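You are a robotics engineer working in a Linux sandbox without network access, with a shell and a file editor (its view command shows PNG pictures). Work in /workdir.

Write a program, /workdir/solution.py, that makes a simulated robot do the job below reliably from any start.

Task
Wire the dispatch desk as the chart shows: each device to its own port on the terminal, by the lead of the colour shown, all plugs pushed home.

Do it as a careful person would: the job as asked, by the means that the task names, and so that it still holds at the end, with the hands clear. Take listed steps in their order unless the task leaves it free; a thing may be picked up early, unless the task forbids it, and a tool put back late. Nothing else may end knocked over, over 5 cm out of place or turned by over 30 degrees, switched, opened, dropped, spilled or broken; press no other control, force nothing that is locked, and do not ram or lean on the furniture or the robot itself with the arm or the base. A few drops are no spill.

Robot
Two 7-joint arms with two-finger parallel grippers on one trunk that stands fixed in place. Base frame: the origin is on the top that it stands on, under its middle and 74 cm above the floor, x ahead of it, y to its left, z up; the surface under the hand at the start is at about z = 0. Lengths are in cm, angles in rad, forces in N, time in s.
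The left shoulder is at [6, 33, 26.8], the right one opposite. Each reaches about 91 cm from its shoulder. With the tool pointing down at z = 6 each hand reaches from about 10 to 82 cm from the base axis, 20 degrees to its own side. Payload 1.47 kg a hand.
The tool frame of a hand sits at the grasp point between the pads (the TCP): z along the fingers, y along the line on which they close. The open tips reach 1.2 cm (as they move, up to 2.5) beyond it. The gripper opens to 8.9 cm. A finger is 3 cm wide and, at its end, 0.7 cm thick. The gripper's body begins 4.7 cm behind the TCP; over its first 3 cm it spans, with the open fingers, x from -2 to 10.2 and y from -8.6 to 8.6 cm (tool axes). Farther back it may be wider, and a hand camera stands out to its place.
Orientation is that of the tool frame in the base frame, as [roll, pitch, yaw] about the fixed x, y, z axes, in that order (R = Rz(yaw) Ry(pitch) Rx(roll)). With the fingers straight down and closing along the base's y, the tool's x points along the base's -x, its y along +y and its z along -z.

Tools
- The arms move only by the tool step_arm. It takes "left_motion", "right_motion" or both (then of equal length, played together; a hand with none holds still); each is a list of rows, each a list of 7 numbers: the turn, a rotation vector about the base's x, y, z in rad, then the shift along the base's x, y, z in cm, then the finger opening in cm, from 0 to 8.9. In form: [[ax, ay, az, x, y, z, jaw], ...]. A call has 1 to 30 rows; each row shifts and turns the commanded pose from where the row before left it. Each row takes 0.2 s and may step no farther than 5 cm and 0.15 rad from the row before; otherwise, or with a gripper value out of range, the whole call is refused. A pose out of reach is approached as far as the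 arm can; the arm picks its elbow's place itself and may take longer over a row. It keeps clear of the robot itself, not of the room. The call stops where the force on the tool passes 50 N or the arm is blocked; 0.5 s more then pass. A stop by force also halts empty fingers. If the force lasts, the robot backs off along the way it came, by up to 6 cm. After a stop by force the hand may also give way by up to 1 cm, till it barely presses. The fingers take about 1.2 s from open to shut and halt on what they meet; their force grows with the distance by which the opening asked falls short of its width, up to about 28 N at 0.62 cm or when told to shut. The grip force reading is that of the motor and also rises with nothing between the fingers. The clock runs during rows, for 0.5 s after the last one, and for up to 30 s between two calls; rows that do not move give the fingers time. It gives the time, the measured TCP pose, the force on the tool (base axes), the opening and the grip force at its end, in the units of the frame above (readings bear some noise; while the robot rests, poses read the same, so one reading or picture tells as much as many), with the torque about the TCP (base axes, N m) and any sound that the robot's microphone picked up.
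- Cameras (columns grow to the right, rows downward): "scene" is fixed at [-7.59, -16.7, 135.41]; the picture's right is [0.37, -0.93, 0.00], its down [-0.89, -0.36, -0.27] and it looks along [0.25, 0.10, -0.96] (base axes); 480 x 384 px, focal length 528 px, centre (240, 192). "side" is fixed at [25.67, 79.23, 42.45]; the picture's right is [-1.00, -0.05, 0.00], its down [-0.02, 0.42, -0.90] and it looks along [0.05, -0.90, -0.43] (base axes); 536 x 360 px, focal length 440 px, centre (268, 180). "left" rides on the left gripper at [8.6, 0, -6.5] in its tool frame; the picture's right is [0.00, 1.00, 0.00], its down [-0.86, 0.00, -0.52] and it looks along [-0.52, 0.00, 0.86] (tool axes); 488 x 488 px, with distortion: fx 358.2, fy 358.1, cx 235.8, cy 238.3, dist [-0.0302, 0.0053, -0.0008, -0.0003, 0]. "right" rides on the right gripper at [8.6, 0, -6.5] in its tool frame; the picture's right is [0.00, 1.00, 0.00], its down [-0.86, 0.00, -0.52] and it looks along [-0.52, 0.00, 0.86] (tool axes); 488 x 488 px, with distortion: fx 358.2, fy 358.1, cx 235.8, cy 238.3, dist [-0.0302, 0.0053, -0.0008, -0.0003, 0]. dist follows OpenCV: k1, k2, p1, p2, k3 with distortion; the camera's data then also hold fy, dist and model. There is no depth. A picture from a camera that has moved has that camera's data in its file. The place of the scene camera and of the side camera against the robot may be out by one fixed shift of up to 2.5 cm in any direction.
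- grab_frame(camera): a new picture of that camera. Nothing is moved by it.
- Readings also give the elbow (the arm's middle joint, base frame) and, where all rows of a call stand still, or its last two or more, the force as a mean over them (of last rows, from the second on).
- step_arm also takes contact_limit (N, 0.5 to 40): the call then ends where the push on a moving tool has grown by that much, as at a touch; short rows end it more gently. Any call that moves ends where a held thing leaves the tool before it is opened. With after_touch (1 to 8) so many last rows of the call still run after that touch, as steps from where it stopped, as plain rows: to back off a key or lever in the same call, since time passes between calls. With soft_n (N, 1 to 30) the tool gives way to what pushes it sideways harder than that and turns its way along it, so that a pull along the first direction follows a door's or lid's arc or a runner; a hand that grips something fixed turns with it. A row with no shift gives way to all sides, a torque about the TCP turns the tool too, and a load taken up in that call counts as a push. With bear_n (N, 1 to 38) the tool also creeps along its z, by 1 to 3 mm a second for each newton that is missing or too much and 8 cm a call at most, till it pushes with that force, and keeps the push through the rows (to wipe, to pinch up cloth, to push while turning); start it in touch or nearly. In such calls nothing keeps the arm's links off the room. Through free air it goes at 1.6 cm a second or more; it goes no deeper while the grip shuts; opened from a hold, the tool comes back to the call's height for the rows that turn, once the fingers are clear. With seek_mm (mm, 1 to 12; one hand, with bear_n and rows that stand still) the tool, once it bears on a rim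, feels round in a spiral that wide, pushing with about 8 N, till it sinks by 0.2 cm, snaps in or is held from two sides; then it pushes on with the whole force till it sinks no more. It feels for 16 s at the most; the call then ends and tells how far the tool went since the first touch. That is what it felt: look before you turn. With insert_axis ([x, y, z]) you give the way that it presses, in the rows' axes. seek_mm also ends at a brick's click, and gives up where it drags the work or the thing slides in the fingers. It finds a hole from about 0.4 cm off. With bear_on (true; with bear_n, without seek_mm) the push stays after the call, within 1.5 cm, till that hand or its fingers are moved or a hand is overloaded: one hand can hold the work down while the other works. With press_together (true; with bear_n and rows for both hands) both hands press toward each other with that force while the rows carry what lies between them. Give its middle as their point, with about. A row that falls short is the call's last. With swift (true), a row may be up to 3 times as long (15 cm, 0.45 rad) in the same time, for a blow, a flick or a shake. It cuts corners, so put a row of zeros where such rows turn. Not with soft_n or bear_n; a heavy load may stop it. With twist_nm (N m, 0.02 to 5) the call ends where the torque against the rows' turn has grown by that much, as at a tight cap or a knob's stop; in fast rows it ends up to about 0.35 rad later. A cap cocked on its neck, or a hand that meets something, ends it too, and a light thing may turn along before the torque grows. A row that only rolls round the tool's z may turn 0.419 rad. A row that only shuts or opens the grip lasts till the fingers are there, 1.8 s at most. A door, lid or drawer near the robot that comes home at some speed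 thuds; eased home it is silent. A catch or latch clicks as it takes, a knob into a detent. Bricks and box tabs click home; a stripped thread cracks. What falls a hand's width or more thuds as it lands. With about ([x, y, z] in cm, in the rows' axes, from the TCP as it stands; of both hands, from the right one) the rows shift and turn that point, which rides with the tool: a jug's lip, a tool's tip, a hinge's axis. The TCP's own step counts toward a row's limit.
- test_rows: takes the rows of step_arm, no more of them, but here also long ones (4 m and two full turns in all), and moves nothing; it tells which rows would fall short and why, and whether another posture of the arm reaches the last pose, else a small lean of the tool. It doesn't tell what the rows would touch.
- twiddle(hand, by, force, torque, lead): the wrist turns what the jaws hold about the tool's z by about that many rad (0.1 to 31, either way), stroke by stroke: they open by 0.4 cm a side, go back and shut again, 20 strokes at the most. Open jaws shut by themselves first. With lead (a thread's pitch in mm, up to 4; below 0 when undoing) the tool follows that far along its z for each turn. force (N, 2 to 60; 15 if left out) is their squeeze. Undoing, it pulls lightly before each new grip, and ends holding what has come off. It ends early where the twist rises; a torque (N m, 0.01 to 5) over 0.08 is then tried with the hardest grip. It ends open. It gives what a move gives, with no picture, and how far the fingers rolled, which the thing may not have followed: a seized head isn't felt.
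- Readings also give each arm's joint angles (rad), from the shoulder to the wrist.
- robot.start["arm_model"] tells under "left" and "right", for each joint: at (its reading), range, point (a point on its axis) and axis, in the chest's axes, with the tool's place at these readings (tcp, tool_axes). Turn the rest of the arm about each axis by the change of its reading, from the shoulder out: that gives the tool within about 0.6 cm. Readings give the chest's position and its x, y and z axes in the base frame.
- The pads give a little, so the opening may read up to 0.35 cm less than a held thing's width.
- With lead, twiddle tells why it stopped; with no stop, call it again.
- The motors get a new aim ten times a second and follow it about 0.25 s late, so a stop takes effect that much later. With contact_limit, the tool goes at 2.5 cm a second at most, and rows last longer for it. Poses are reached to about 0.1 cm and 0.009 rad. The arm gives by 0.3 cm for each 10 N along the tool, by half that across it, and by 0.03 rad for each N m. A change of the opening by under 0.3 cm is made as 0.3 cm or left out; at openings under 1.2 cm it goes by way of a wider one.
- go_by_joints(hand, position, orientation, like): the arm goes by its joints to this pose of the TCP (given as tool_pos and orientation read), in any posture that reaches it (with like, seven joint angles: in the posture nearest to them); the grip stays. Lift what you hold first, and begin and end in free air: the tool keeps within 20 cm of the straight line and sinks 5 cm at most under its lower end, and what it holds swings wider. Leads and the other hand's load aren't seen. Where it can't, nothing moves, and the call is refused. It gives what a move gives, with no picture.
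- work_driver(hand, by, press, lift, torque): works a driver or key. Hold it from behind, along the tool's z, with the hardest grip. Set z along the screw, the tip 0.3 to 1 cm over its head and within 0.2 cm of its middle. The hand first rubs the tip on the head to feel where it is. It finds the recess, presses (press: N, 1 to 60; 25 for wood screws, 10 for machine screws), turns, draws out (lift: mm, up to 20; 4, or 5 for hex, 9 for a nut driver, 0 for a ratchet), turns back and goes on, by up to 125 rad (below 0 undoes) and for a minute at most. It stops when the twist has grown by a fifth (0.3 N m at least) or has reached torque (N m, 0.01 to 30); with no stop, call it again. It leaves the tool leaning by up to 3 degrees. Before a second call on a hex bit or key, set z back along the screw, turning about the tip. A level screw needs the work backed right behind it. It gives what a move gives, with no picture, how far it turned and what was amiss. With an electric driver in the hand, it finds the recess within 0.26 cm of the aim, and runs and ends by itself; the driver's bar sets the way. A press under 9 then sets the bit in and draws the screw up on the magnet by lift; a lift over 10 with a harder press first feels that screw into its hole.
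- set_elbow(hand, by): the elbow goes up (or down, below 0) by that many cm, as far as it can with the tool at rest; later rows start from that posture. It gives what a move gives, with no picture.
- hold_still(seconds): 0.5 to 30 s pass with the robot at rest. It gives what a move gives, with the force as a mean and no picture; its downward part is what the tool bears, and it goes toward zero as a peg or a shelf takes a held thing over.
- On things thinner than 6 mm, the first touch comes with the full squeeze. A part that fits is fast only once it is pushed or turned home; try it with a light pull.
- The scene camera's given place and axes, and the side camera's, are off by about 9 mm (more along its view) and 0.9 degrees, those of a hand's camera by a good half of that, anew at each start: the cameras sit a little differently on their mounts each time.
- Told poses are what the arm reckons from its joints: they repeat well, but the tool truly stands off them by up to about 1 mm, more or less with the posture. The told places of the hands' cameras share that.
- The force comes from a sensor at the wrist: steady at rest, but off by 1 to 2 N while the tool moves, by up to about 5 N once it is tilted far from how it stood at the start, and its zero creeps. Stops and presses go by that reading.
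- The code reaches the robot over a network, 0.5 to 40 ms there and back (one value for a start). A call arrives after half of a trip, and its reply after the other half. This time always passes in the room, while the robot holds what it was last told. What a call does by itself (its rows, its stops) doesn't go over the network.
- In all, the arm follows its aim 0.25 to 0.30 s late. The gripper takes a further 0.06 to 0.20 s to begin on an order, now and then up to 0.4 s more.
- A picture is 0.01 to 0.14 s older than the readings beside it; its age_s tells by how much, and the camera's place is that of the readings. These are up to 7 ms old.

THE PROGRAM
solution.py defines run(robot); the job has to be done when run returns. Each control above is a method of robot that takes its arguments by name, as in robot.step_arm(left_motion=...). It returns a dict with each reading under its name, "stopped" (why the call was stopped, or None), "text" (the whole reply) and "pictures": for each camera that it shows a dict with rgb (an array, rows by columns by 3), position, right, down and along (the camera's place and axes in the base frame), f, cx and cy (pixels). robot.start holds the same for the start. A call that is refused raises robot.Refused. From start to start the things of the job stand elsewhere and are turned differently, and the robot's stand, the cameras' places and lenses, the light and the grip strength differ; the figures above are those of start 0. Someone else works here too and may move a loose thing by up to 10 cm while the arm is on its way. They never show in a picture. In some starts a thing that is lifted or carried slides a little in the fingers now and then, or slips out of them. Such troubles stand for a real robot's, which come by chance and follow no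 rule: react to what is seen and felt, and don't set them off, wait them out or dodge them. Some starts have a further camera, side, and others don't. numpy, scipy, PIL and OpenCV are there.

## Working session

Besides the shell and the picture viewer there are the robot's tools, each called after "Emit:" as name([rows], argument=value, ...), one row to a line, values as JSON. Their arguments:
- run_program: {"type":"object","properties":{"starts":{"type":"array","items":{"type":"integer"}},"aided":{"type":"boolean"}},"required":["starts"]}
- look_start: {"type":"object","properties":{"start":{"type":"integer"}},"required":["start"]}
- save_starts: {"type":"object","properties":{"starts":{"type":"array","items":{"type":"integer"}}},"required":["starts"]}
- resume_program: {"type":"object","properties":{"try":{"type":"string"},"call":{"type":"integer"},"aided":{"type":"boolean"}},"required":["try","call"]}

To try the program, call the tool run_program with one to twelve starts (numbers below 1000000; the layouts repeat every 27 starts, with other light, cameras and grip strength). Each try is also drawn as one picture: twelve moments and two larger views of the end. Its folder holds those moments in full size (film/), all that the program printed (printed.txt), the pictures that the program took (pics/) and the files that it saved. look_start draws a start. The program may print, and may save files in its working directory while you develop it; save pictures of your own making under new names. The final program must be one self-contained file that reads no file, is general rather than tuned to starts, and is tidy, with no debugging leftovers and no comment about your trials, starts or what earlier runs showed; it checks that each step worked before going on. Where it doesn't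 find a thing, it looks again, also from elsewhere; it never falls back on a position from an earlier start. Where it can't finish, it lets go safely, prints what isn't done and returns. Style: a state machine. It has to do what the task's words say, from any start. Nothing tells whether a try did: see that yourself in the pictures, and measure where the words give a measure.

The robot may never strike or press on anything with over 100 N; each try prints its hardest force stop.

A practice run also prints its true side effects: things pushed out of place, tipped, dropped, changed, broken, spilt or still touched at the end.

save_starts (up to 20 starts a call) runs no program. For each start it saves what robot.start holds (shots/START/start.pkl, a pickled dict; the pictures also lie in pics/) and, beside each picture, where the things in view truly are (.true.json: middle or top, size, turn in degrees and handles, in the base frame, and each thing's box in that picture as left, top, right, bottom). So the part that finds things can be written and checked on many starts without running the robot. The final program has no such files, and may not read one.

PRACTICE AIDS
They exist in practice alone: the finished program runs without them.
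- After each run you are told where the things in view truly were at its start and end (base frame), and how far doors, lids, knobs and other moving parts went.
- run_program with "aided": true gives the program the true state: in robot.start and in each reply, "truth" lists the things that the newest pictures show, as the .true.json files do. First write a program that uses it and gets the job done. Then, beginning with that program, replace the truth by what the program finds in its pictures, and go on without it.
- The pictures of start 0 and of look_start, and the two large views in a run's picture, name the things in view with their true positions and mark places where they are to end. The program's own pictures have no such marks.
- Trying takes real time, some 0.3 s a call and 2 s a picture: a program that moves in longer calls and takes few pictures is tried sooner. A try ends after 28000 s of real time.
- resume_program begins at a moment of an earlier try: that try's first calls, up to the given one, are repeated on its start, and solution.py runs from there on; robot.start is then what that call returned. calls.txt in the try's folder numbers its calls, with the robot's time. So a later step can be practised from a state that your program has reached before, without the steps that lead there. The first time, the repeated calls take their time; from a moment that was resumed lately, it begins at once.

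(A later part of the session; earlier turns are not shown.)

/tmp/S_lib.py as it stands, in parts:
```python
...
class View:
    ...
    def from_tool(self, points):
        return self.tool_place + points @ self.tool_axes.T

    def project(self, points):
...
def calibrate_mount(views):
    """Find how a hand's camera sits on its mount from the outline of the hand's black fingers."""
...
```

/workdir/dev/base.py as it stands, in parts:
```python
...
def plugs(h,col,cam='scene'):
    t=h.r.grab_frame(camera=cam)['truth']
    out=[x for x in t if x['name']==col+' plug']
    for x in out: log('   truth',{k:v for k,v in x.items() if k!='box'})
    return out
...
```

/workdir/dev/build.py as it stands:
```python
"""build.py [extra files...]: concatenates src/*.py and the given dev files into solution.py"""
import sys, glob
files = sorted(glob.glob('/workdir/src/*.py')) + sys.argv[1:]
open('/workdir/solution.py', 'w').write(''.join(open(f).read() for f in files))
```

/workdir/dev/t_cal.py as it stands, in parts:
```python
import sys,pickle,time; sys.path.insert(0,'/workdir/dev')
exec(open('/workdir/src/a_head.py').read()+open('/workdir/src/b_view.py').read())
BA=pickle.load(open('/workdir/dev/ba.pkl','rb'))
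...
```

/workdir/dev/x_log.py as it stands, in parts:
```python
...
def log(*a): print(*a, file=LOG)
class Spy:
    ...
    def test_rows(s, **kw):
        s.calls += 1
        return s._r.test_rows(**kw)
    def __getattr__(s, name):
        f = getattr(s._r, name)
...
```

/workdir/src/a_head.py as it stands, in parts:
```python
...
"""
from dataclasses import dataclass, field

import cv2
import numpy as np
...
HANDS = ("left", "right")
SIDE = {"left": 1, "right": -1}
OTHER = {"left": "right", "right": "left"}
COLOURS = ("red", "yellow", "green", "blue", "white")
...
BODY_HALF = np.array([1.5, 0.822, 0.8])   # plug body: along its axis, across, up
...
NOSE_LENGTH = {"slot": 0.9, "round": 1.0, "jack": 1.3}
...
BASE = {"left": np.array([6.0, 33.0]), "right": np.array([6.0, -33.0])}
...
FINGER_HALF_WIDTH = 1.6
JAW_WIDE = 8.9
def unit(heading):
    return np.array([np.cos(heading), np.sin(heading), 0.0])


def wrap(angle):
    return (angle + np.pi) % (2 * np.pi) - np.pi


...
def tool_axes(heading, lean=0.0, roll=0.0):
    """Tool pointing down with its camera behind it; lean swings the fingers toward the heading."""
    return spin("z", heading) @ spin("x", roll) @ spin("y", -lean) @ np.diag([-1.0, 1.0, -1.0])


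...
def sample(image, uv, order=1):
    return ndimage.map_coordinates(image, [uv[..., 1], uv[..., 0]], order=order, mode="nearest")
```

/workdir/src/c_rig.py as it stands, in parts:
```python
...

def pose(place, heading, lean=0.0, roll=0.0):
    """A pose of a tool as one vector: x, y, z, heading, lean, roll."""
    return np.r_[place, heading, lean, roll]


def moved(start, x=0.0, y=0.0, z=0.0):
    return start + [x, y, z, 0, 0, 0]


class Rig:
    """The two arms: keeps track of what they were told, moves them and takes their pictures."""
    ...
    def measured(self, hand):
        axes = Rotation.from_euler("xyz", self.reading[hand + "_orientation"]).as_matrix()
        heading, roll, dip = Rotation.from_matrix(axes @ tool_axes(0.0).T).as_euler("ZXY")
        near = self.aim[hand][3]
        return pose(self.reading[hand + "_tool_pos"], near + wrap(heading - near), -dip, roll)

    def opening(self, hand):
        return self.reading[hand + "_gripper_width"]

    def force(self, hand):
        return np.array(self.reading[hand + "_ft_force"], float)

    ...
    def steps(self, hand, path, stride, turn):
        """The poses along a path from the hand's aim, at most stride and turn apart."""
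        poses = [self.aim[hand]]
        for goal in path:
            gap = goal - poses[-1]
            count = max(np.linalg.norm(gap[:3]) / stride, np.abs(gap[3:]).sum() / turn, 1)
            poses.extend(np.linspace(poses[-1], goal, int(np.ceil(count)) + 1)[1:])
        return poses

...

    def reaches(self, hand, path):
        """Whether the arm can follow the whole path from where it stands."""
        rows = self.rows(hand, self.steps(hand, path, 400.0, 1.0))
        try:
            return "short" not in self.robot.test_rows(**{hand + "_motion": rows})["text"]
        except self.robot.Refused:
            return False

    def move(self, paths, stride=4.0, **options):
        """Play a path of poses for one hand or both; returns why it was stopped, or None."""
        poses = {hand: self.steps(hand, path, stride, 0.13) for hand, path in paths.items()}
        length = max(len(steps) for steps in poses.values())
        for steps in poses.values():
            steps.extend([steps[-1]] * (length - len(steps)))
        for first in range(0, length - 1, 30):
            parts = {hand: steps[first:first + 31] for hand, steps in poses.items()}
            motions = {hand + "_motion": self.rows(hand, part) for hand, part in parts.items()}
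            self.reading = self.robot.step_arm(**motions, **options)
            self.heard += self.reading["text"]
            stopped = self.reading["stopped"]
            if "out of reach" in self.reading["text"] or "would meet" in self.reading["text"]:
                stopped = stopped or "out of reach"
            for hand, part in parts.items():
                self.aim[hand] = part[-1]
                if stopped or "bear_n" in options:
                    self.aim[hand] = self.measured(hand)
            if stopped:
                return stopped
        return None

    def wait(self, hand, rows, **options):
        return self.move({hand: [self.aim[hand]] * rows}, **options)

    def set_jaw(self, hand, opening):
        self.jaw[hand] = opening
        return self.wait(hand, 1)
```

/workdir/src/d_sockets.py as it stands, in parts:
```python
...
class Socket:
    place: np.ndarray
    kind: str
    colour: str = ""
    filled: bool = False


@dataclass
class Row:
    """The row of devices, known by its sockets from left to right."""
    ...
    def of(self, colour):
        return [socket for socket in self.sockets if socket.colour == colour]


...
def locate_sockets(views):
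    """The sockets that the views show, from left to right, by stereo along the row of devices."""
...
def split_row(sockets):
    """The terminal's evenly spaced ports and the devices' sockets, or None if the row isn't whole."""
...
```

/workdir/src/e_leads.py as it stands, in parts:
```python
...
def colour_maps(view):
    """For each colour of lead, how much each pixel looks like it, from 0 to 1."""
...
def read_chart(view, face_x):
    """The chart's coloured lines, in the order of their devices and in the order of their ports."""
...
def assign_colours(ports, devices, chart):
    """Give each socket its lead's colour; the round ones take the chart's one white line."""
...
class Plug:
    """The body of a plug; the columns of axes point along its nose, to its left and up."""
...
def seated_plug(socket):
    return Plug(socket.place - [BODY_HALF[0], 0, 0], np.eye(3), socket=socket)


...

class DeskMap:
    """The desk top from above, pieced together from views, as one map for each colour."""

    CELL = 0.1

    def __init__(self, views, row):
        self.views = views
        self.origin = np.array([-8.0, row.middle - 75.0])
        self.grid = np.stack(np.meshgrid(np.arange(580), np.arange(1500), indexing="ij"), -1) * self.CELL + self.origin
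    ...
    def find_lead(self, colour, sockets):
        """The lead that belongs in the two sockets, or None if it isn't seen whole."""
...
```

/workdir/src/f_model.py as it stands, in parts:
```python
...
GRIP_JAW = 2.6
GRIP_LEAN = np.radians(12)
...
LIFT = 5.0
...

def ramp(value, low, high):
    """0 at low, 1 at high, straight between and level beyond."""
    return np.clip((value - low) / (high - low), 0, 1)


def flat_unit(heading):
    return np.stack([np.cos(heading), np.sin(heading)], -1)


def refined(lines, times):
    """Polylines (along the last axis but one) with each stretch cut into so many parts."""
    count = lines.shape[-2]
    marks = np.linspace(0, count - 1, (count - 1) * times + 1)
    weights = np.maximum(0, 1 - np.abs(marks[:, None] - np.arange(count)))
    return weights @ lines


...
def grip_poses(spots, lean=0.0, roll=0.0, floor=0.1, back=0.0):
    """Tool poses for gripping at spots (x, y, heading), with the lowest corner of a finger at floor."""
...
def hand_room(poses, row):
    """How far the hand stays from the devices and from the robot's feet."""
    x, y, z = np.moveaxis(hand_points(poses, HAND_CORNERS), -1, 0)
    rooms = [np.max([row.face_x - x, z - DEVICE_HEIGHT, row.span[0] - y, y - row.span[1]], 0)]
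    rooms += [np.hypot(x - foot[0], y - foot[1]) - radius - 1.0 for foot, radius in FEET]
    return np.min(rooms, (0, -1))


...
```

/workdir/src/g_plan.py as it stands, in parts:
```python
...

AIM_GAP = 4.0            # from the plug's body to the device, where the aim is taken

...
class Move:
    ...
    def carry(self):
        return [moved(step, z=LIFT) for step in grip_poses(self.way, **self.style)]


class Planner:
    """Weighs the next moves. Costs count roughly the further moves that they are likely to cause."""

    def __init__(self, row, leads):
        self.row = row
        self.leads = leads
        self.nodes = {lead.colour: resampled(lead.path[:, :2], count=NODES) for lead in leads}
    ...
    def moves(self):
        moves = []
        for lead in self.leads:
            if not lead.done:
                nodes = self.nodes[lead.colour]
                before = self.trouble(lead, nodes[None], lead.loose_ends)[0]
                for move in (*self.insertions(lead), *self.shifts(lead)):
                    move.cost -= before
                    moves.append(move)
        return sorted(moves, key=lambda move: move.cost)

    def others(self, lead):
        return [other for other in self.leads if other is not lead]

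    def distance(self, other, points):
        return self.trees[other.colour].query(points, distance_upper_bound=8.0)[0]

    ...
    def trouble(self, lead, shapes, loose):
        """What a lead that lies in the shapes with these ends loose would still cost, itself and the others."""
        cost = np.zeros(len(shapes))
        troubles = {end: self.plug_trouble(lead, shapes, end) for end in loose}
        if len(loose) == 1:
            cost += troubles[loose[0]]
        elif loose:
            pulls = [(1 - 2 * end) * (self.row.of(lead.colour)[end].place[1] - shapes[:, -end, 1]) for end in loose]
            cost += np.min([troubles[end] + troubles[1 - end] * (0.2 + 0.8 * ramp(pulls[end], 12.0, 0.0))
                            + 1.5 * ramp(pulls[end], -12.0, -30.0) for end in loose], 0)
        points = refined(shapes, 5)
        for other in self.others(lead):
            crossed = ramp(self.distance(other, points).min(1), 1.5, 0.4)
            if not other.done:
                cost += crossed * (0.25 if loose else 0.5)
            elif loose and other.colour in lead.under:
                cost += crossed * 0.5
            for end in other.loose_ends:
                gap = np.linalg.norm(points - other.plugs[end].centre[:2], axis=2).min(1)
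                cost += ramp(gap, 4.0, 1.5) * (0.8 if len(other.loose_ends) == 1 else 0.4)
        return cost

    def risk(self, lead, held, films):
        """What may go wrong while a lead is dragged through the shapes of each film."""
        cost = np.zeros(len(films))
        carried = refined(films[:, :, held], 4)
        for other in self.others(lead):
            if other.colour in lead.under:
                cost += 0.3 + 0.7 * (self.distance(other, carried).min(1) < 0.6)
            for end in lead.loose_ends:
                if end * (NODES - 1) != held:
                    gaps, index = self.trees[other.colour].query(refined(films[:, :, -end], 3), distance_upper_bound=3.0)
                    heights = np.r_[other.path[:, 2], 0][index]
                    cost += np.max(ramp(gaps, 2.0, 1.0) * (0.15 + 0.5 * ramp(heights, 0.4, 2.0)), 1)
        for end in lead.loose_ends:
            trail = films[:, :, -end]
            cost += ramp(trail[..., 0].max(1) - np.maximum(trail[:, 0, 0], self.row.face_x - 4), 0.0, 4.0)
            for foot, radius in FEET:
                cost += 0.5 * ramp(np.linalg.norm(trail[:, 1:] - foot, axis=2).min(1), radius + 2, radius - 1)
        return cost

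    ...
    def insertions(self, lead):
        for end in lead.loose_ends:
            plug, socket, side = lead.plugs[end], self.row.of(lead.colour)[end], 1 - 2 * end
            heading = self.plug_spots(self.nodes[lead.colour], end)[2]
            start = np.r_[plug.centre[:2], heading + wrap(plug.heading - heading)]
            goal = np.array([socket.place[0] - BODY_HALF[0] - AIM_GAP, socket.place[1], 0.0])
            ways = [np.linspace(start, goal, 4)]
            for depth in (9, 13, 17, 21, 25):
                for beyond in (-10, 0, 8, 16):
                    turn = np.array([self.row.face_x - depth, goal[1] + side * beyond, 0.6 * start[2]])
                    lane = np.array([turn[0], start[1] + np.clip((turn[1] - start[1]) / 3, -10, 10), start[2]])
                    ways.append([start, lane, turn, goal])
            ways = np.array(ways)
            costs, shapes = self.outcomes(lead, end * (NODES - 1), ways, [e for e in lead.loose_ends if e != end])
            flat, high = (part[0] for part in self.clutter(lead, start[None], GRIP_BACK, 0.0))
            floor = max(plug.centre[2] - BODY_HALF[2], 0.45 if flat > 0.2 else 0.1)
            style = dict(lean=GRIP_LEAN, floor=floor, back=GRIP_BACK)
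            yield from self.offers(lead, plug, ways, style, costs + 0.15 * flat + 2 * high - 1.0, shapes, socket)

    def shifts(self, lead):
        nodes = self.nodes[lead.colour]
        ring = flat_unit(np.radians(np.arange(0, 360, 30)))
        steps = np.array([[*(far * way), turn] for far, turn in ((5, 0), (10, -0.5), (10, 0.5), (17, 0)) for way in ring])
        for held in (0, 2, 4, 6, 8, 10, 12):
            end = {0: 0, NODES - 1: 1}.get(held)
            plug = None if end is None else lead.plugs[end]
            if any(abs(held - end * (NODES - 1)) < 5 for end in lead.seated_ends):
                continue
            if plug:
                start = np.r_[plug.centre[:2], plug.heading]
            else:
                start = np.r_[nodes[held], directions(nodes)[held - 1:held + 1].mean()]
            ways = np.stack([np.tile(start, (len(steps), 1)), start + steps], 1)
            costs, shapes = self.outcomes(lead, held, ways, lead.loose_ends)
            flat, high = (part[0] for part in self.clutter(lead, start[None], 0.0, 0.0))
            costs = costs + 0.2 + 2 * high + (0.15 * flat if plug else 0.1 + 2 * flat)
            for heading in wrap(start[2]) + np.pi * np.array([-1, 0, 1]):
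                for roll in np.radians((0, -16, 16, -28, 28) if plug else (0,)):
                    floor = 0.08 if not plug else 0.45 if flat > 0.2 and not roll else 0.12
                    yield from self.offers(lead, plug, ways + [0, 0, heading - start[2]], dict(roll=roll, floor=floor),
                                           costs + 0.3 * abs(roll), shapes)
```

View /workdir/dev/v/m.png

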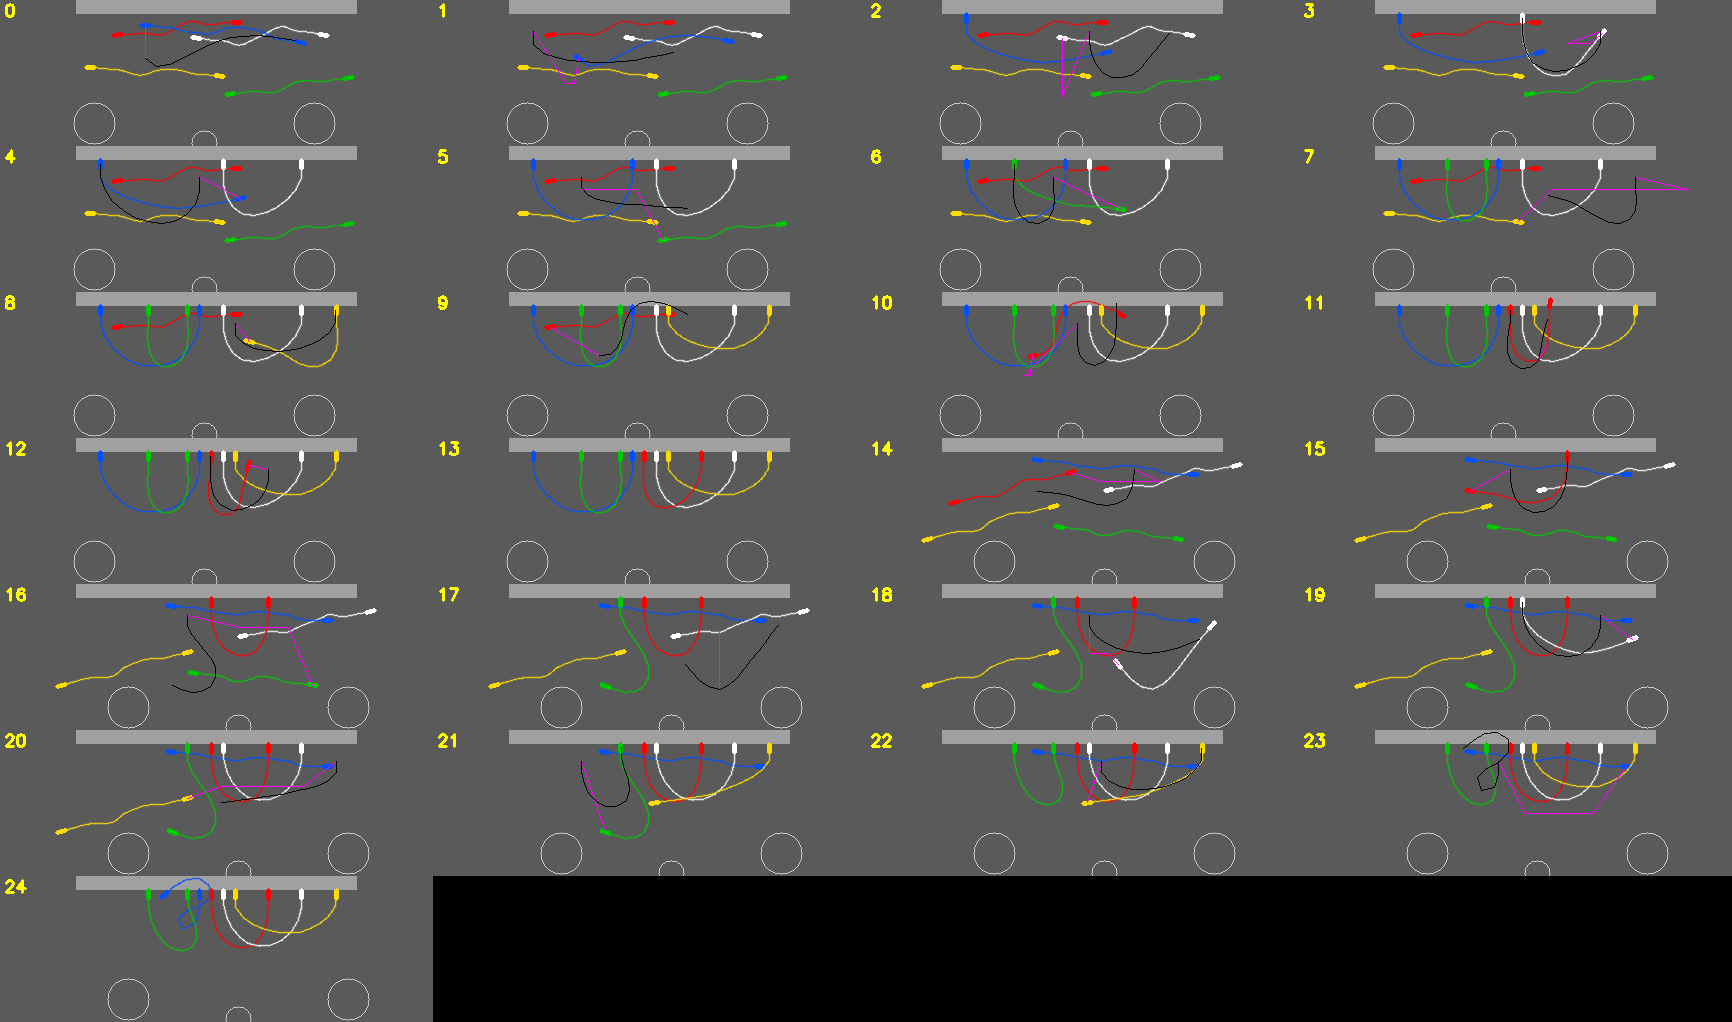

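```bash
cd /workdir; python3 - <<'EOF'
p='/workdir/src/g_plan.py'; s=open(p).read()
a=s.index("        points = refined(shapes, 5)\n        for other in self.others(lead):"); b=s.index("    def risk(")
s=s[:a]+'''        points = refined(shapes, 5)
        depth = ramp(points[..., 0], self.row.face_x - 16, self.row.face_x - 7)
        if len(loose) == 2:
            cost += 1.5 * np.mean(depth * (np.abs(points[..., 1] - self.row.middle) < np.ptp(self.row.span) / 2), 1)
        for other in self.others(lead):
            crossings = ramp(self.distance(other, points), 1.5, 0.4)
            if not other.done:
                cost += np.max(crossings * (0.25, 0.25 + 0.4 * depth, 0.5 + 0.8 * depth)[2 - len(loose)], 1)
            elif loose and other.colour in lead.under:
                cost += np.max(crossings * (0.5 + 0.8 * depth), 1)
            for end in other.loose_ends:
                offsets = points - other.plugs[end].centre[:2]
                weight = 1.0 if len(other.loose_ends) == 1 else 0.5
                cost += 0.8 * weight * ramp(np.linalg.norm(offsets, axis=2).min(1), 4.0, 1.5)
                if not loose:
                    swept = np.unwrap(np.arctan2(offsets[..., 1], offsets[..., 0]))
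                    cost += 0.6 * weight * (np.abs(swept[:, -1] - swept[:, 0]) > np.pi)
        return cost

'''+s[b:]
s=s.replace("costs + 0.15 * flat + 2 * high - 1.0,","costs + 0.15 * flat + 2 * high - 0.5,")
s=s.replace("costs = costs + 0.2 + 2 * high","costs = costs + 0.3 + 2 * high")
open(p,'w').write(s)
p='/workdir/src/c_rig.py'; s=open(p).read()
s=s.replace('''    def reaches(self''','''    def route(self, hand, goal):
        """A path up to the travelling height, round the arm's own foot and down to the goal."""
        ends = np.array([self.aim[hand], goal])
        offsets = ends[:, :2] - BASE[hand]
        bearings, radii = np.arctan2(offsets[:, 1], offsets[:, 0]), np.maximum(np.linalg.norm(offsets, axis=1), 23.0)
        count = 2 + int(abs(bearings[1] - bearings[0]) / 0.5)
        path = np.linspace(*ends, count)
        path[:, :2] = BASE[hand] + np.linspace(*radii, count)[:, None] * flat_unit(np.linspace(*bearings, count))
        path[:, 2] = np.maximum(path[:, 2], TRAVEL_HEIGHT)
        return [*path, goal]

    def travel(self, goals):
        """Take one hand or both through free air to their goals."""
        return self.move({hand: self.route(hand, goal) for hand, goal in goals.items()})

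    def park(self, *hands):
        goals = {hand: pose([*BASE[hand] + [0, SIDE[hand] * 24], 30], SIDE[hand] * np.pi / 2) for hand in hands}
        goals = {hand: goal for hand, goal in goals.items() if np.abs(goal - self.aim[hand]).max() > 0.1}
        return self.travel(goals) if goals else None

    def reaches(self''')
s=s.replace("def move(self, paths, stride=4.0,","def move(self, paths, stride=4.5,")
s=s.replace('''            gap = goal - poses[-1]
''','''            gap = goal - poses[-1]
''')
s=s.replace("def pose(place,","TRAVEL_HEIGHT = 25.0\n\n\ndef pose(place,")
open(p,'w').write(s)
p='/workdir/src/f_model.py'; s=open(p).read()
a=s.index("def ramp("); b=s.index("def refined(")
helpers=s[a:b]; s=s[:a]+s[b:]; open(p,'w').write(s)
p='/workdir/src/a_head.py'; s=open(p).read()
s=s.replace("def wrap(",helpers+"def wrap(").replace("from dataclasses import dataclass, field\n","from dataclasses import dataclass, field\nfrom enum import Enum\n")
open(p,'w').write(s)
EOF
cat > src/h_job.py <<'EOF'


# ------------------------------------------------------------------------------ state machine

HOVER = 7.0              # height above a grip from which it is checked by eye
MOVE_LIMIT = 60


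class State(Enum):
    SURVEY = "survey"        # find the sockets
    CHART = "chart"          # read which colour goes where
    LOOK = "look"            # find the leads
    PLAN = "plan"            # choose the next grip and carry
    APPROACH = "approach"    # go there and check it from close by
    GRIP = "grip"
    CARRY = "carry"
    PUT_DOWN = "put_down"
    AIM = "aim"              # see how the plug sits in the fingers and line it up
    INSERT = "insert"
    RELEASE = "release"
    CHECK = "check"          # look at plugs that should be home
    PRESS = "press"          # push a plug home from behind
    DONE = "done"
    GIVE_UP = "give_up"


def outward(y):
    """A heading that keeps the wrist at ease when a hand stands far out to its side."""
    return np.sign(y) * np.radians(0.85) * max(0.0, abs(y) - BASE["left"][1])


class Job:
    def __init__(self, robot):
        self.rig = Rig(robot)
        self.row = None
        self.leads = []
        self.move = None
        self.held = None
        self.moves_made = 0
        self.setbacks = []
        self.doubtful = []
        self.rounds = dict.fromkeys(State, 0)
        self.fronts = []

    def run(self):
        state = State.SURVEY
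        while state not in (State.DONE, State.GIVE_UP):
            state = getattr(self, state.value)()
        getattr(self, state.value)()

    def again(self, state, limit):
        """Count one more round of a state; False once the limit is used up."""
        self.rounds[state] += 1
        return self.rounds[state] < limit

    def setback(self, weight=1.0):
        """Remember that the present move failed, so that others are preferred."""
        self.setbacks.append((self.move, weight))

    def front_pose(self, x, y):
        return pose([x, y, 15.0], outward(y), np.radians(15))

    # -- finding things

    def survey(self):
        rig, attempt = self.rig, self.rounds[State.SURVEY]
        rig.jaw = dict.fromkeys(HANDS, 6.5)
        views = {hand: [] for hand in HANDS}
        for y in np.linspace(54, 6, 5) + (0, 5, -4)[attempt]:
            goals = {hand: self.front_pose(33.0 - attempt, y - 30 + 30 * SIDE[hand]) for hand in HANDS}
            rig.move({hand: [goal] if views[hand] else rig.route(hand, goal) for hand, goal in goals.items()})
            for hand in HANDS:
                views[hand].append(rig.look(hand))
        for hand in HANDS:
            mount, quality = calibrate_mount(views[hand])
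            if quality > 0.5:
                rig.mount[hand] = mount
                self.fronts += views[hand]
        self.row = Row(locate_sockets(self.fronts)) if self.fronts else None
        if self.row and split_row(self.row.sockets):
            return State.CHART
        return State.SURVEY if self.again(State.SURVEY, 3) else State.GIVE_UP

    def chart(self):
        rig, (ports, devices) = self.rig, split_row(self.row.sockets)
        back, aside, height, lean = ((0, 0, 30, 37), (4, 3, 30, 42), (2, -4, 33, 33), (7, 0, 27, 47))[self.rounds[State.CHART]]
        y = ports[len(ports) // 2].place[1] + aside
        hand = "left" if y > -5 else "right"
        rig.jaw[hand] = JAW_WIDE
        rig.park(OTHER[hand])
        rig.travel({hand: pose([self.row.face_x - back, y, height], 0.0, np.radians(lean))})
        chart = read_chart(rig.look(hand), self.row.face_x)
        if chart and assign_colours(ports, devices, chart):
            return State.LOOK
        return State.CHART if self.again(State.CHART, 4) else State.GIVE_UP

    def look(self):
        rig = self.rig
        if "pop" in rig.heard:
            self.doubtful = [socket for socket in self.row.sockets if socket.filled]
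        rig.heard = ""
        if self.doubtful:
            return State.CHECK
        if all(socket.filled for socket in self.row.sockets):
            self.doubtful = list(self.row.sockets)
            return State.CHECK
        back, aside, lean = ((14, 0, -20), (16, 6, -27), (11, -6, -14))[self.rounds[State.LOOK]]
        rig.jaw = dict.fromkeys(HANDS, JAW_WIDE)
        views = []
        for out in (13, 30, 47):
            ys = {hand: self.row.middle + aside + SIDE[hand] * out for hand in HANDS}
            goals = {hand: pose([self.row.face_x - back, y, 27.0], outward(y), np.radians(lean)) for hand, y in ys.items()}
            rig.move({hand: ([goal] if views else rig.route(hand, goal)) + [goal] for hand, goal in goals.items()})
            views += [rig.look(hand) for hand in HANDS]
        desk = DeskMap(views, self.row)
        found = [desk.find_lead(colour, self.row.of(colour)) for colour in COLOURS]
        self.leads = [lead for lead in found if lead]
        missing = [colour for colour, lead in zip(COLOURS, found)
                   if not lead and not all(socket.filled for socket in self.row.of(colour))]
        if missing and self.again(State.LOOK, 3):
            return State.LOOK
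        self.rounds[State.LOOK] = 0
        return State.PLAN

    def plan(self):
        self.moves_made += 1
        moves = Planner(self.row, self.leads).moves() if self.moves_made <= MOVE_LIMIT else []
        for move in moves:
            move.cost += sum(weight * move.likeness(other) for other, weight in self.setbacks)
        refused = []
        for move in sorted(moves, key=lambda move: move.cost):
            if sum(move.likeness(other) > 0.9 and move.hand == other.hand for other in refused) >= 2:
                continue
            self.rig.park(OTHER[move.hand])
            hover = moved(move.grip, z=HOVER)
            last = move.carry[-1]
            ending = moved(last, x=AIM_GAP, z=-LIFT / 2) if move.socket else moved(last, z=-LIFT)
            path = self.rig.route(move.hand, hover) + [move.grip] + move.carry + [ending]
            if self.rig.reaches(move.hand, path):
                self.move = move
                return State.APPROACH
            refused.append(move)
        return State.GIVE_UP

    # -- taking and carrying

    def approach(self):
        rig, move = self.rig, self.move
        rig.jaw[move.hand] = GRIP_JAW
        hover = moved(move.grip, z=HOVER)
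        if rig.move({move.hand: rig.route(move.hand, hover) + [hover]}):
            self.setback()
            return State.LOOK
        view = rig.look(move.hand)
        if move.plug:
            self.held = fit_plug([view], move.lead.colour, move.plug, (0.35, 0.35, 0.1, 0.02, 0.06, 0.08))
            shift = np.r_[(self.held.centre - move.plug.centre)[:2], wrap(self.held.heading - move.plug.heading)]
            there = self.held.quality > 0.45 and np.linalg.norm(shift[:2]) < 1.0
        else:
            shift = cable_offset(view, move.lead.colour, move.spot)
            there = shift is not None
        if not there:
            self.setback(0.4)
            return State.LOOK
        move.spot = move.spot + shift
        return State.GRIP

    def grip(self):
        rig, move, hand = self.rig, self.move, self.move.hand
        rig.move({hand: [moved(move.grip, z=2.5), move.grip]}, stride=0.5, contact_limit=4)
        short = rig.measured(hand)[2] - move.grip[2]
        if short < (0.6 if move.plug else 0.2):
            if short > 0.15:
                rig.move({hand: [moved(rig.aim[hand], z=0.12)]})
            rig.set_jaw(hand, 0.0)
            rig.wait(hand, 2)
            if self.holding():
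                if move.plug:
                    now = rig.measured(hand)
                    axes = tool_axes(*now[3:])
                    self.held = Plug((self.held.centre - now[:3]) @ axes, axes.T @ self.held.axes)
                return State.CARRY
        self.setback()
        return State.RELEASE

    def holding(self):
        width = self.rig.opening(self.move.hand)
        return 1.45 < width < (2.25 if self.move.style.get("roll") else 1.85) if self.move.plug else 0.12 < width < 0.6

    def carry(self):
        rig, move, hand = self.rig, self.move, self.move.hand
        path = [moved(move.grip, z=LIFT), *move.carry[1:]]
        stopped = rig.move({hand: path}, stride=0.5, contact_limit=6)
        if not self.holding():
            self.setback(0.2)
            return State.RELEASE
        if stopped:
            self.setback()
            pull = rig.force(hand)
            rig.move({hand: [moved(rig.aim[hand], *(1.5 * pull / max(np.linalg.norm(pull), 3.0)))]}, stride=0.5)
            return State.PUT_DOWN
        self.rounds[State.AIM] = 0
        if move.socket:
            return State.AIM
        self.setback(0.3)
        return State.PUT_DOWN

    def put_down(self):
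        rig, move, hand = self.rig, self.move, self.move.hand
        low = np.r_[rig.aim[hand][:2], move.grip[2] + 0.15, rig.aim[hand][3], move.grip[4:]]
        low = next((moved(low, x=-back) for back in range(9) if hand_room(moved(low, x=-back), self.row) > 0.4), low)
        rig.move({hand: [np.r_[low[:2], rig.aim[hand][2], low[3:]], low]}, stride=0.5, contact_limit=4)
        return State.RELEASE

    def release(self):
        rig, hand = self.rig, self.move.hand
        rig.set_jaw(hand, GRIP_JAW - 0.2)
        rig.wait(hand, 1)
        rig.move({hand: [moved(rig.aim[hand], z=HOVER)]}, stride=1.2)
        return State.LOOK

    # -- plugging in

    def plug_pose(self, gap):
        """The tool pose that holds the plug level and in line with its socket, its body gap from the device."""
        lean = np.arctan2(self.held.axes[2, 0], -self.held.axes[0, 0])
        centre = self.move.socket.place - [BODY_HALF[0] + gap, 0, 0]
        return pose(centre - tool_axes(0.0, lean) @ self.held.centre, 0.0, lean)

    def plug_gap(self):
        """How far the held plug's body stands from the device."""
        return self.plug_pose(0.0)[0] - self.rig.measured(self.move.hand)[0]

    def aim(self):
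        rig, move, hand = self.rig, self.move, self.move.hand
        rig.move({hand: [self.plug_pose(AIM_GAP)] * 2}, stride=0.5, contact_limit=6)
        if not self.holding():
            return State.RELEASE
        view = rig.look(hand)
        centre = self.held.centre * [1, 0, 1]
        guess = Plug(view.from_tool(centre), view.tool_axes @ tool_axes(0.0, self.plug_pose(0.0)[4]).T)
        seen = fit_plug([view], move.lead.colour, guess, (0.3, 0.02, 0.25, 0.01, 0.08, 0.02))
        self.held = Plug((seen.centre - view.tool_place) @ view.tool_axes * [1, 0, 1], view.tool_axes.T @ seen.axes)
        if seen.quality < 0.35 or not np.radians(4) < self.plug_pose(0.0)[4] < np.radians(28):
            self.setback(0.3)
            return State.PUT_DOWN
        return State.INSERT

    def insert(self):
        rig, socket, hand = self.rig, self.move.socket, self.move.hand
        nose = NOSE_LENGTH[socket.kind]
        rig.move({hand: [self.plug_pose(AIM_GAP - 1.0), self.plug_pose(nose + 0.35)]}, stride=0.5, contact_limit=6)
        heard = len(rig.heard)
        rig.wait(hand, 5, bear_n=25, seek_mm=5 + 2 * self.rounds[State.AIM], insert_axis=[1, 0, 0])
        if "snap" not in rig.heard[heard:] and self.holding() and self.plug_gap() < nose - 0.3:
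            rig.wait(hand, 6, bear_n=38, insert_axis=[1, 0, 0])
        if "snap" in rig.heard[heard:]:
            socket.filled = socket.snapped = True
            return State.RELEASE
        if not self.holding():
            self.setback(0.3)
            return State.RELEASE
        if self.plug_gap() < nose - 0.4:
            socket.filled, socket.snapped = True, False
            self.doubtful.append(socket)
            return State.RELEASE
        rig.move({hand: [moved(rig.aim[hand], x=-2.0)]}, stride=0.5)
        if self.again(State.AIM, 3):
            return State.AIM
        self.setback(0.5)
        return State.PUT_DOWN

    def check(self):
        rig, socket = self.rig, self.doubtful.pop(0)
        y = socket.place[1]
        hand = "left" if y > 0 else "right"
        rig.jaw[hand] = 6.5
        rig.park(OTHER[hand])
        goal = pose([self.row.face_x - 4, y, 16.0], 0.0, 0.0)
        rig.move({hand: ([goal] if abs(rig.aim[hand][2] - goal[2]) < 0.1 else rig.route(hand, goal)) + [goal]})
        seen = fit_plug([rig.look(hand)], socket.colour, seated_plug(socket), (0.35, 0.1, 0.08, 0.02, 0.05, 0.05))
        gap = seated_plug(socket).centre[0] - seen.centre[0]
        if seen.quality < 0.35:
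            socket.filled = socket.snapped = False
        elif (gap > 0.45 or not socket.snapped) and self.again(State.PRESS, 12):
            self.pressing = hand, socket, gap
            return State.PRESS
        if self.doubtful:
            return State.CHECK
        return State.DONE if all(socket.filled for socket in self.row.sockets) else State.LOOK

    def press(self):
        rig, (hand, socket, gap) = self.rig, self.pressing
        behind = socket.place[0] - gap - 2 * BODY_HALF[0] - FINGER_HALF_WIDTH - 0.4
        goal = moved(grip_poses(np.array([behind, socket.place[1], 0.0]), GRIP_LEAN), z=socket.place[2] - BODY_HALF[2])
        rig.jaw[hand] = GRIP_JAW - 0.2
        rig.move({hand: [moved(goal, z=HOVER)]})
        heard = len(rig.heard)
        if not rig.move({hand: [goal]}, stride=0.5, contact_limit=4):
            rig.set_jaw(hand, 1.0)
            rig.wait(hand, 8, bear_n=38, insert_axis=[1, 0, 0])
            rig.move({hand: [moved(rig.aim[hand], x=-0.5)]})
            rig.set_jaw(hand, GRIP_JAW - 0.2)
        rig.move({hand: [moved(rig.aim[hand], z=HOVER)]}, stride=1.2)
        socket.snapped = "snap" in rig.heard[heard:]
        self.doubtful.insert(0, socket)
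        return State.CHECK

    # -- ending

    def done(self):
        self.rig.park(*HANDS)
        print("All plugs are home.")

    def give_up(self):
        self.rig.park(*HANDS)
        if not self.row or not all(socket.colour for socket in self.row.sockets):
            print("Not done: the sockets or the chart could not be made out, so nothing is wired.")
            return
        open_ends = [f"{socket.colour} at y = {socket.place[1]:.0f}" for socket in self.row.sockets if not socket.snapped]
        print("Not done: no plug is home in the sockets for", ", ".join(open_ends))


def run(robot):
    Job(robot).run()
EOF
python3 - <<'EOF'
p='/workdir/src/d_sockets.py'; s=open(p).read()
s=s.replace("    filled: bool = False\n","    filled: bool = False\n    snapped: bool = False\n"); open(p,'w').write(s)
p='/workdir/src/g_plan.py'; s=open(p).read()
s=s.replace('''        return [moved(step, z=LIFT) for step in grip_poses(self.way, **self.style)]
''','''        return [moved(step, z=LIFT) for step in grip_poses(self.way, **self.style)]

    def likeness(self, other):
        """1 for the same grip at the same place, less for other moves of the same lead."""
        if self.lead.colour != other.lead.colour or (self.socket is None) != (other.socket is None):
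            return 0.0
        near = np.linalg.norm(self.spot[:2] - other.spot[:2]) < 2.5
        return 0.4 + near * (0.3 + 0.3 * (np.abs(self.grip[3:] - other.grip[3:]).max() < 0.15))
''')
open(p,'w').write(s)
p='/workdir/src/e_leads.py'; s=open(p).read()
s=s.replace('''class DeskMap:''','''def cable_offset(view, colour, spot):
    """The sideways shift that brings a spot (x, y, heading) onto the cable, or None if none is near."""
    across = np.arange(-1.0, 1.01, 0.1)
    points = (np.r_[spot[:2], 0.3] + np.linspace(-1.2, 1.2, 9)[:, None, None] * unit(spot[2])
              + across[:, None] * unit(spot[2] + np.pi / 2))
    shown = sample(colour_maps(view)[colour], view.project(points))
    if np.mean(shown.max(1) > 0.4) < 0.7:
        return None
    return np.average(across, weights=shown.sum(0)) * unit(spot[2] + np.pi / 2)


class DeskMap:''')
open(p,'w').write(s)
EOF
cat > dev/x_run.py <<'EOF'


import copy, traceback
def _wrap(name):
    f = getattr(Job, name)
    def g(self):
        spy = self.rig.robot; spy.tag = name; t = time.time()
        log(f'== {name}')
        out = f(self)
        if name == 'survey':
            pickle.dump(dict(self.rig.mount), open('mounts.pkl', 'wb')); log('   sockets', [s.place.round(2).tolist() for s in self.row.sockets] if self.row else None)
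        if name == 'look' and out != State.CHECK:
            log('   leads', [(l.colour, round(float(l.length), 1), l.loose_ends, l.under or '', [round(float(p.quality), 2) for p in l.plugs]) for l in self.leads])
        if name == 'plan' and out == State.APPROACH:
            m = self.move
            tag = f"{m.lead.colour[0]}{'I' if m.socket else 'p' if m.plug else 'c'}{m.hand[0].upper()}"
            log(f'   MOVE {self.moves_made} {tag} cost {m.cost:.2f} way {(m.way * [1, 1, 57.3]).round(0).tolist()} style {({k: round(float(v), 2) for k, v in m.style.items()})} clock {spy.last["clock"]} real {time.time() - T0:.0f} call {spy.calls}')
            SEQ.append(tag)
            plain = lambda l: dict(colour=l.colour, path=l.path, under=l.under, plugs=[(p.centre, p.axes, p.socket is not None) for p in l.plugs])
            pickle.dump(dict(sockets=[dict(vars(s)) for s in self.row.sockets], leads=[plain(l) for l in self.leads], pic=spy.n, tag=tag, colour=m.lead.colour, way=m.way, shape=m.shape, cost=m.cost), open(f'm{self.moves_made:02d}.pkl', 'wb'))
        EXPECT = dict(approach=['grip'], grip=['carry'], carry=['aim', 'put_down'], aim=['insert'], insert=['release'], check=['check', 'done'], look=['plan', 'check'], survey=['chart'], chart=['look'], press=[])
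        if name in EXPECT and out.value not in EXPECT[name]: SEQ.append(f'!{name}>{out.value}')
        elif name == 'insert' and not self.move.socket.snapped: SEQ.append('!nosnap')
        elif name == 'carry' and self.move.socket and out.value != 'aim': SEQ.append('!stop')
        return out
    setattr(Job, name, g)
SEQ = []; T0 = time.time()
for _s in State: _wrap(_s.value)
_fit = fit_plug
def fit_plug(views, colour, guess, spread):
    p = _fit(views, colour, guess, spread)
    if len(views) == 1:
        log('   fit', colour, 'q%.2f' % p.quality, p.centre, 'd', (p.centre - guess.centre) @ guess.axes, np.degrees(Rotation.from_matrix(guess.axes.T @ p.axes).as_rotvec()))
    return p
_reaches = Rig.reaches
def reaches(self, hand, path):
    ok = _reaches(self, hand, path)
    if not ok: log('   refused', hand, [(p * [1, 1, 1, 57.3, 57.3, 57.3]).round().astype(int).tolist() for p in path[-7:]], self.robot.tested[:300])
    return ok
Rig.reaches = reaches
def run(robot):
    spy = Spy(robot)
    try:
        Job(spy).run()
    except Exception:
        log(traceback.format_exc()); print(traceback.format_exc()[-400:])
    print(' '.join(SEQ), 'clock %.0f real %.0f' % (spy.last['clock'], time.time() - T0))
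EOF
python3 - <<'EOF'
p='/workdir/dev/x_log.py'; s=open(p).read()
s=s.replace("        return s._r.test_rows(**kw)\n","        s.tested = 'refused'; r = s._r.test_rows(**kw); s.tested = r['text']\n        return r\n"); open(p,'w').write(s)
EOF
python3 dev/t_plan.py 0 1 2 3 4 5 7 8 9 10 11 12; python3 dev/build.py dev/x_log.py dev/x_run.py
```

```text
0 bpR-2.5 wIL-1.5 bIL-0.7 wcL-0.7 rpR-0.0 bIR0.1 rIL-0.4 wIL-0.1 gIL-0.2 gIR-0.4 ycR0.1 rcL0.2 rIL-1.2 ypL0.2 ypL0.3 yIR0.2 ypL0.3 ypL0.3 13s
1 wIL-1.9 rpL-1.4 gpL-0.6 rIL-0.6 gIL-0.4 gcR-0.7 rpR-0.1 ypL0.0 ypL0.2 ypR0.3 gpR0.2 rIL0.2 bIR-0.1 wIL-0.7 gIR-0.2 bIR-0.6 ypR0.3 ypR0.3 17s
2 rpL-2.1 bIL-1.6 wIR-0.8 rIL-0.4 bcR-0.6 gIL-0.1 wIL0.2 ypL0.3 ypL0.4 ypL0.2 ypL0.4 ypL0.2 ypL0.4 ypL0.2 ypL0.4 ypL0.2 ypR0.4 ypR0.3 16s
3 bIR-1.7 wpR-1.6 rIR-1.4 bpR-0.5 bIL-0.5 gIR-0.3 gpL0.2 wIL0.1 rIL-0.1 wIL-0.5 gcR0.2 ypL0.2 gIR0.2 ypR-0.0 ypR0.3 yIR-0.3 ypL0.4 ypL0.2 13s
4 wIL-1.5 bIR-1.5 rpL-0.8 wIL-0.5 yIR-0.6 rIR-0.7 gpR0.2 rpR0.1 gpL0.3 gpR0.3 gpR0.3 gpR0.3 gpR0.3 gpR0.3 gpR0.3 gpR0.3 gpR0.3 gpR0.3 15s
5 bIL-2.0 gIL-1.0 wIR-0.9 wpR0.3 wpR0.3 gcR0.1 ypR0.0 ypL0.3 wpR0.3 wpR0.3 wpR0.3 wpR0.3 wpR0.3 wpR0.3 wpR0.3 wpR0.3 wpR0.3 wpR0.3 19s
7 bIL-1.5 wpR-1.0 gIL-0.8 wpL-0.0 wIR-0.4 rIL-0.2 rcL-0.2 wpL0.2 ycR0.3 ypL0.3 rpL0.3 ypL0.3 bIR-0.2 gIL-0.4 rIL-0.5 wIL-0.4 yIR-0.3 ypL0.3 16s
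8 gcL-2.5 rIR-0.9 wpR-0.8 gpR-0.6 bpR-0.4 bcR-0.2 bpL-0.1 gpR0.1 ypL0.3 ycR0.2 bpL0.3 bIR0.1 bpL0.3 bpL0.3 bpL0.3 wIR0.1 rIL-0.3 wcL0.0 23s
9 bIL-1.3 wIL-1.2 ypR-0.9 wpL-0.4 rpL-0.3 rpR-0.3 bcR-0.2 wIL-0.5 rIR-0.6 rIL-0.4 bIR-0.4 yIR-0.4 yIL-0.5 gIL-0.4 gIR-0.5 14s
10 wIR-2.1 bIL-1.6 rIL-0.6 bIR-0.2 gIL-0.3 gIR-0.3 wIL0.1 rIL-0.4 ycR-0.1 yIR-0.4 ypL0.3 ypL0.3 ypL0.3 ypL0.3 ypL0.3 ypL0.3 ypL0.3 ypL0.3 9s
11 bpR-1.5 wpR-1.0 rIR-0.8 bIR-0.1 bcR-0.5 rcR-0.0 wIL-0.0 ypL0.1 wcL0.3 gpR0.2 wcL0.3 gpR0.4 gpR0.3 gpR0.4 gpR0.3 gpR0.4 gpR0.3 gpR0.4 21s
12 bIR-2.8 wIR-1.3 gIL-0.6 rpL-0.7 wpR-0.0 wpR0.0 gIR-0.3 bIL-0.5 wIL-0.5 rIR-0.6 rIL-0.4 ycR0.1 yIR0.0 ypR0.3 ypR0.3 ypR0.3 ypR0.3 ypR0.3 14s
```

```bash
cd /workdir; python3 - <<'EOF'
p='/workdir/src/g_plan.py'; s=open(p).read()
s=s.replace("""                    move.cost -= before
""","""                    move.cost -= before
                    if move.socket is None and move.cost > -0.3:
                        move.cost += IDLE_SHIFT
""").replace("AIM_GAP = 4.0 ","IDLE_SHIFT = 1.5         # added to the cost of a shift that gains next to nothing\nAIM_GAP = 4.0 ")
open(p,'w').write(s)
EOF
python3 dev/t_plan.py 0 1 2 3 4 5 7 8 9 10 11 12; python3 dev/build.py dev/x_log.py dev/x_run.py
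```

```text
0 bpR-2.5 wIL-1.5 bIL-0.7 wcL-0.7 bIR0.1 yIR0.4 gIL0.0 gIL0.2 ypR1.6 wIL0.4 yIL-0.3 rpR1.6 rpL-2.7 rIL-0.6 rIL-0.5 13s
1 wIL-1.9 rpL-1.4 gpL-0.6 rIL-0.6 gIL-0.4 gcR-0.7 bIL0.4 rIL0.7 wIL0.1 gIR0.6 bIR-0.2 yIL0.8 yIR-0.8 13s
2 rpL-2.1 bIL-1.6 wIR-0.8 rIL-0.4 bcR-0.6 gIL-0.1 wIL0.2 yIR0.4 yIL-0.0 rIL0.0 bIL-0.1 gIR-0.5 12s
3 bIR-1.7 wpR-1.6 rIR-1.4 bpR-0.5 bIL-0.5 gIR-0.3 wIL0.2 wIL0.0 rIL-0.6 gIL0.1 ycR-0.9 yIR0.7 yIL-0.9 13s
4 wIL-1.5 bIR-1.5 rpL-0.8 wIL-0.5 yIR-0.6 rIR-0.7 gIR0.4 yIL0.4 rIL-1.1 gIR0.7 10s
5 bIL-2.0 gIL-1.0 wIR-0.9 yIR0.8 bcR-0.6 yIL0.4 bIL0.5 wIL-1.0 gIR0.2 rpL1.3 rpL-1.2 rIL-0.7 rIL-0.4 11s
7 bIL-1.5 wpR-1.0 gIL-0.8 wIR0.0 rpL-0.7 rIR0.1 rcL-0.5 gIL0.4 bIR-1.0 rIL-0.4 wIL-0.5 ypL-0.5 yIL0.4 ypL-0.4 yIR0.2 14s
8 gcL-2.5 rIR-0.9 wpR-0.8 gpR-0.6 bpR-0.4 bIR0.4 bcR-0.7 rIL0.2 wIR-0.9 bIL0.0 gIL-0.5 gIR-0.1 wIL-0.6 yIR0.4 yIR0.3 16s
9 bIL-1.3 wIL-1.2 ypR-0.9 wpL-0.4 yIR0.2 ypR-0.7 rpL-0.4 bcR-0.5 rpR-0.9 wIL-0.8 yIL-0.7 bIR-0.3 rIR-0.8 rIR-0.5 gIL-0.3 gIR-0.5 15s
10 wIR-2.1 bIL-1.6 rIL-0.6 bIR-0.2 gIL-0.3 gIR-0.3 wIL0.1 rIL-0.4 yIR0.7 yIL-0.5 9s
11 bpR-1.5 wpR-1.0 rIR-0.8 bIR-0.1 bcR-0.5 wIL-0.0 rIL0.9 bcR-0.8 bIR-0.6 gIL-0.1 gIR-0.5 wIL-0.5 yIR1.2 yIL-0.9 13s
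12 bIR-2.8 wIR-1.3 gIL-0.6 rpL-0.7 rIR0.1 bIL1.3 wpR-0.6 wIL-0.0 rIL0.6 yIR0.8 yIL-1.0 gIR0.3 11s
```

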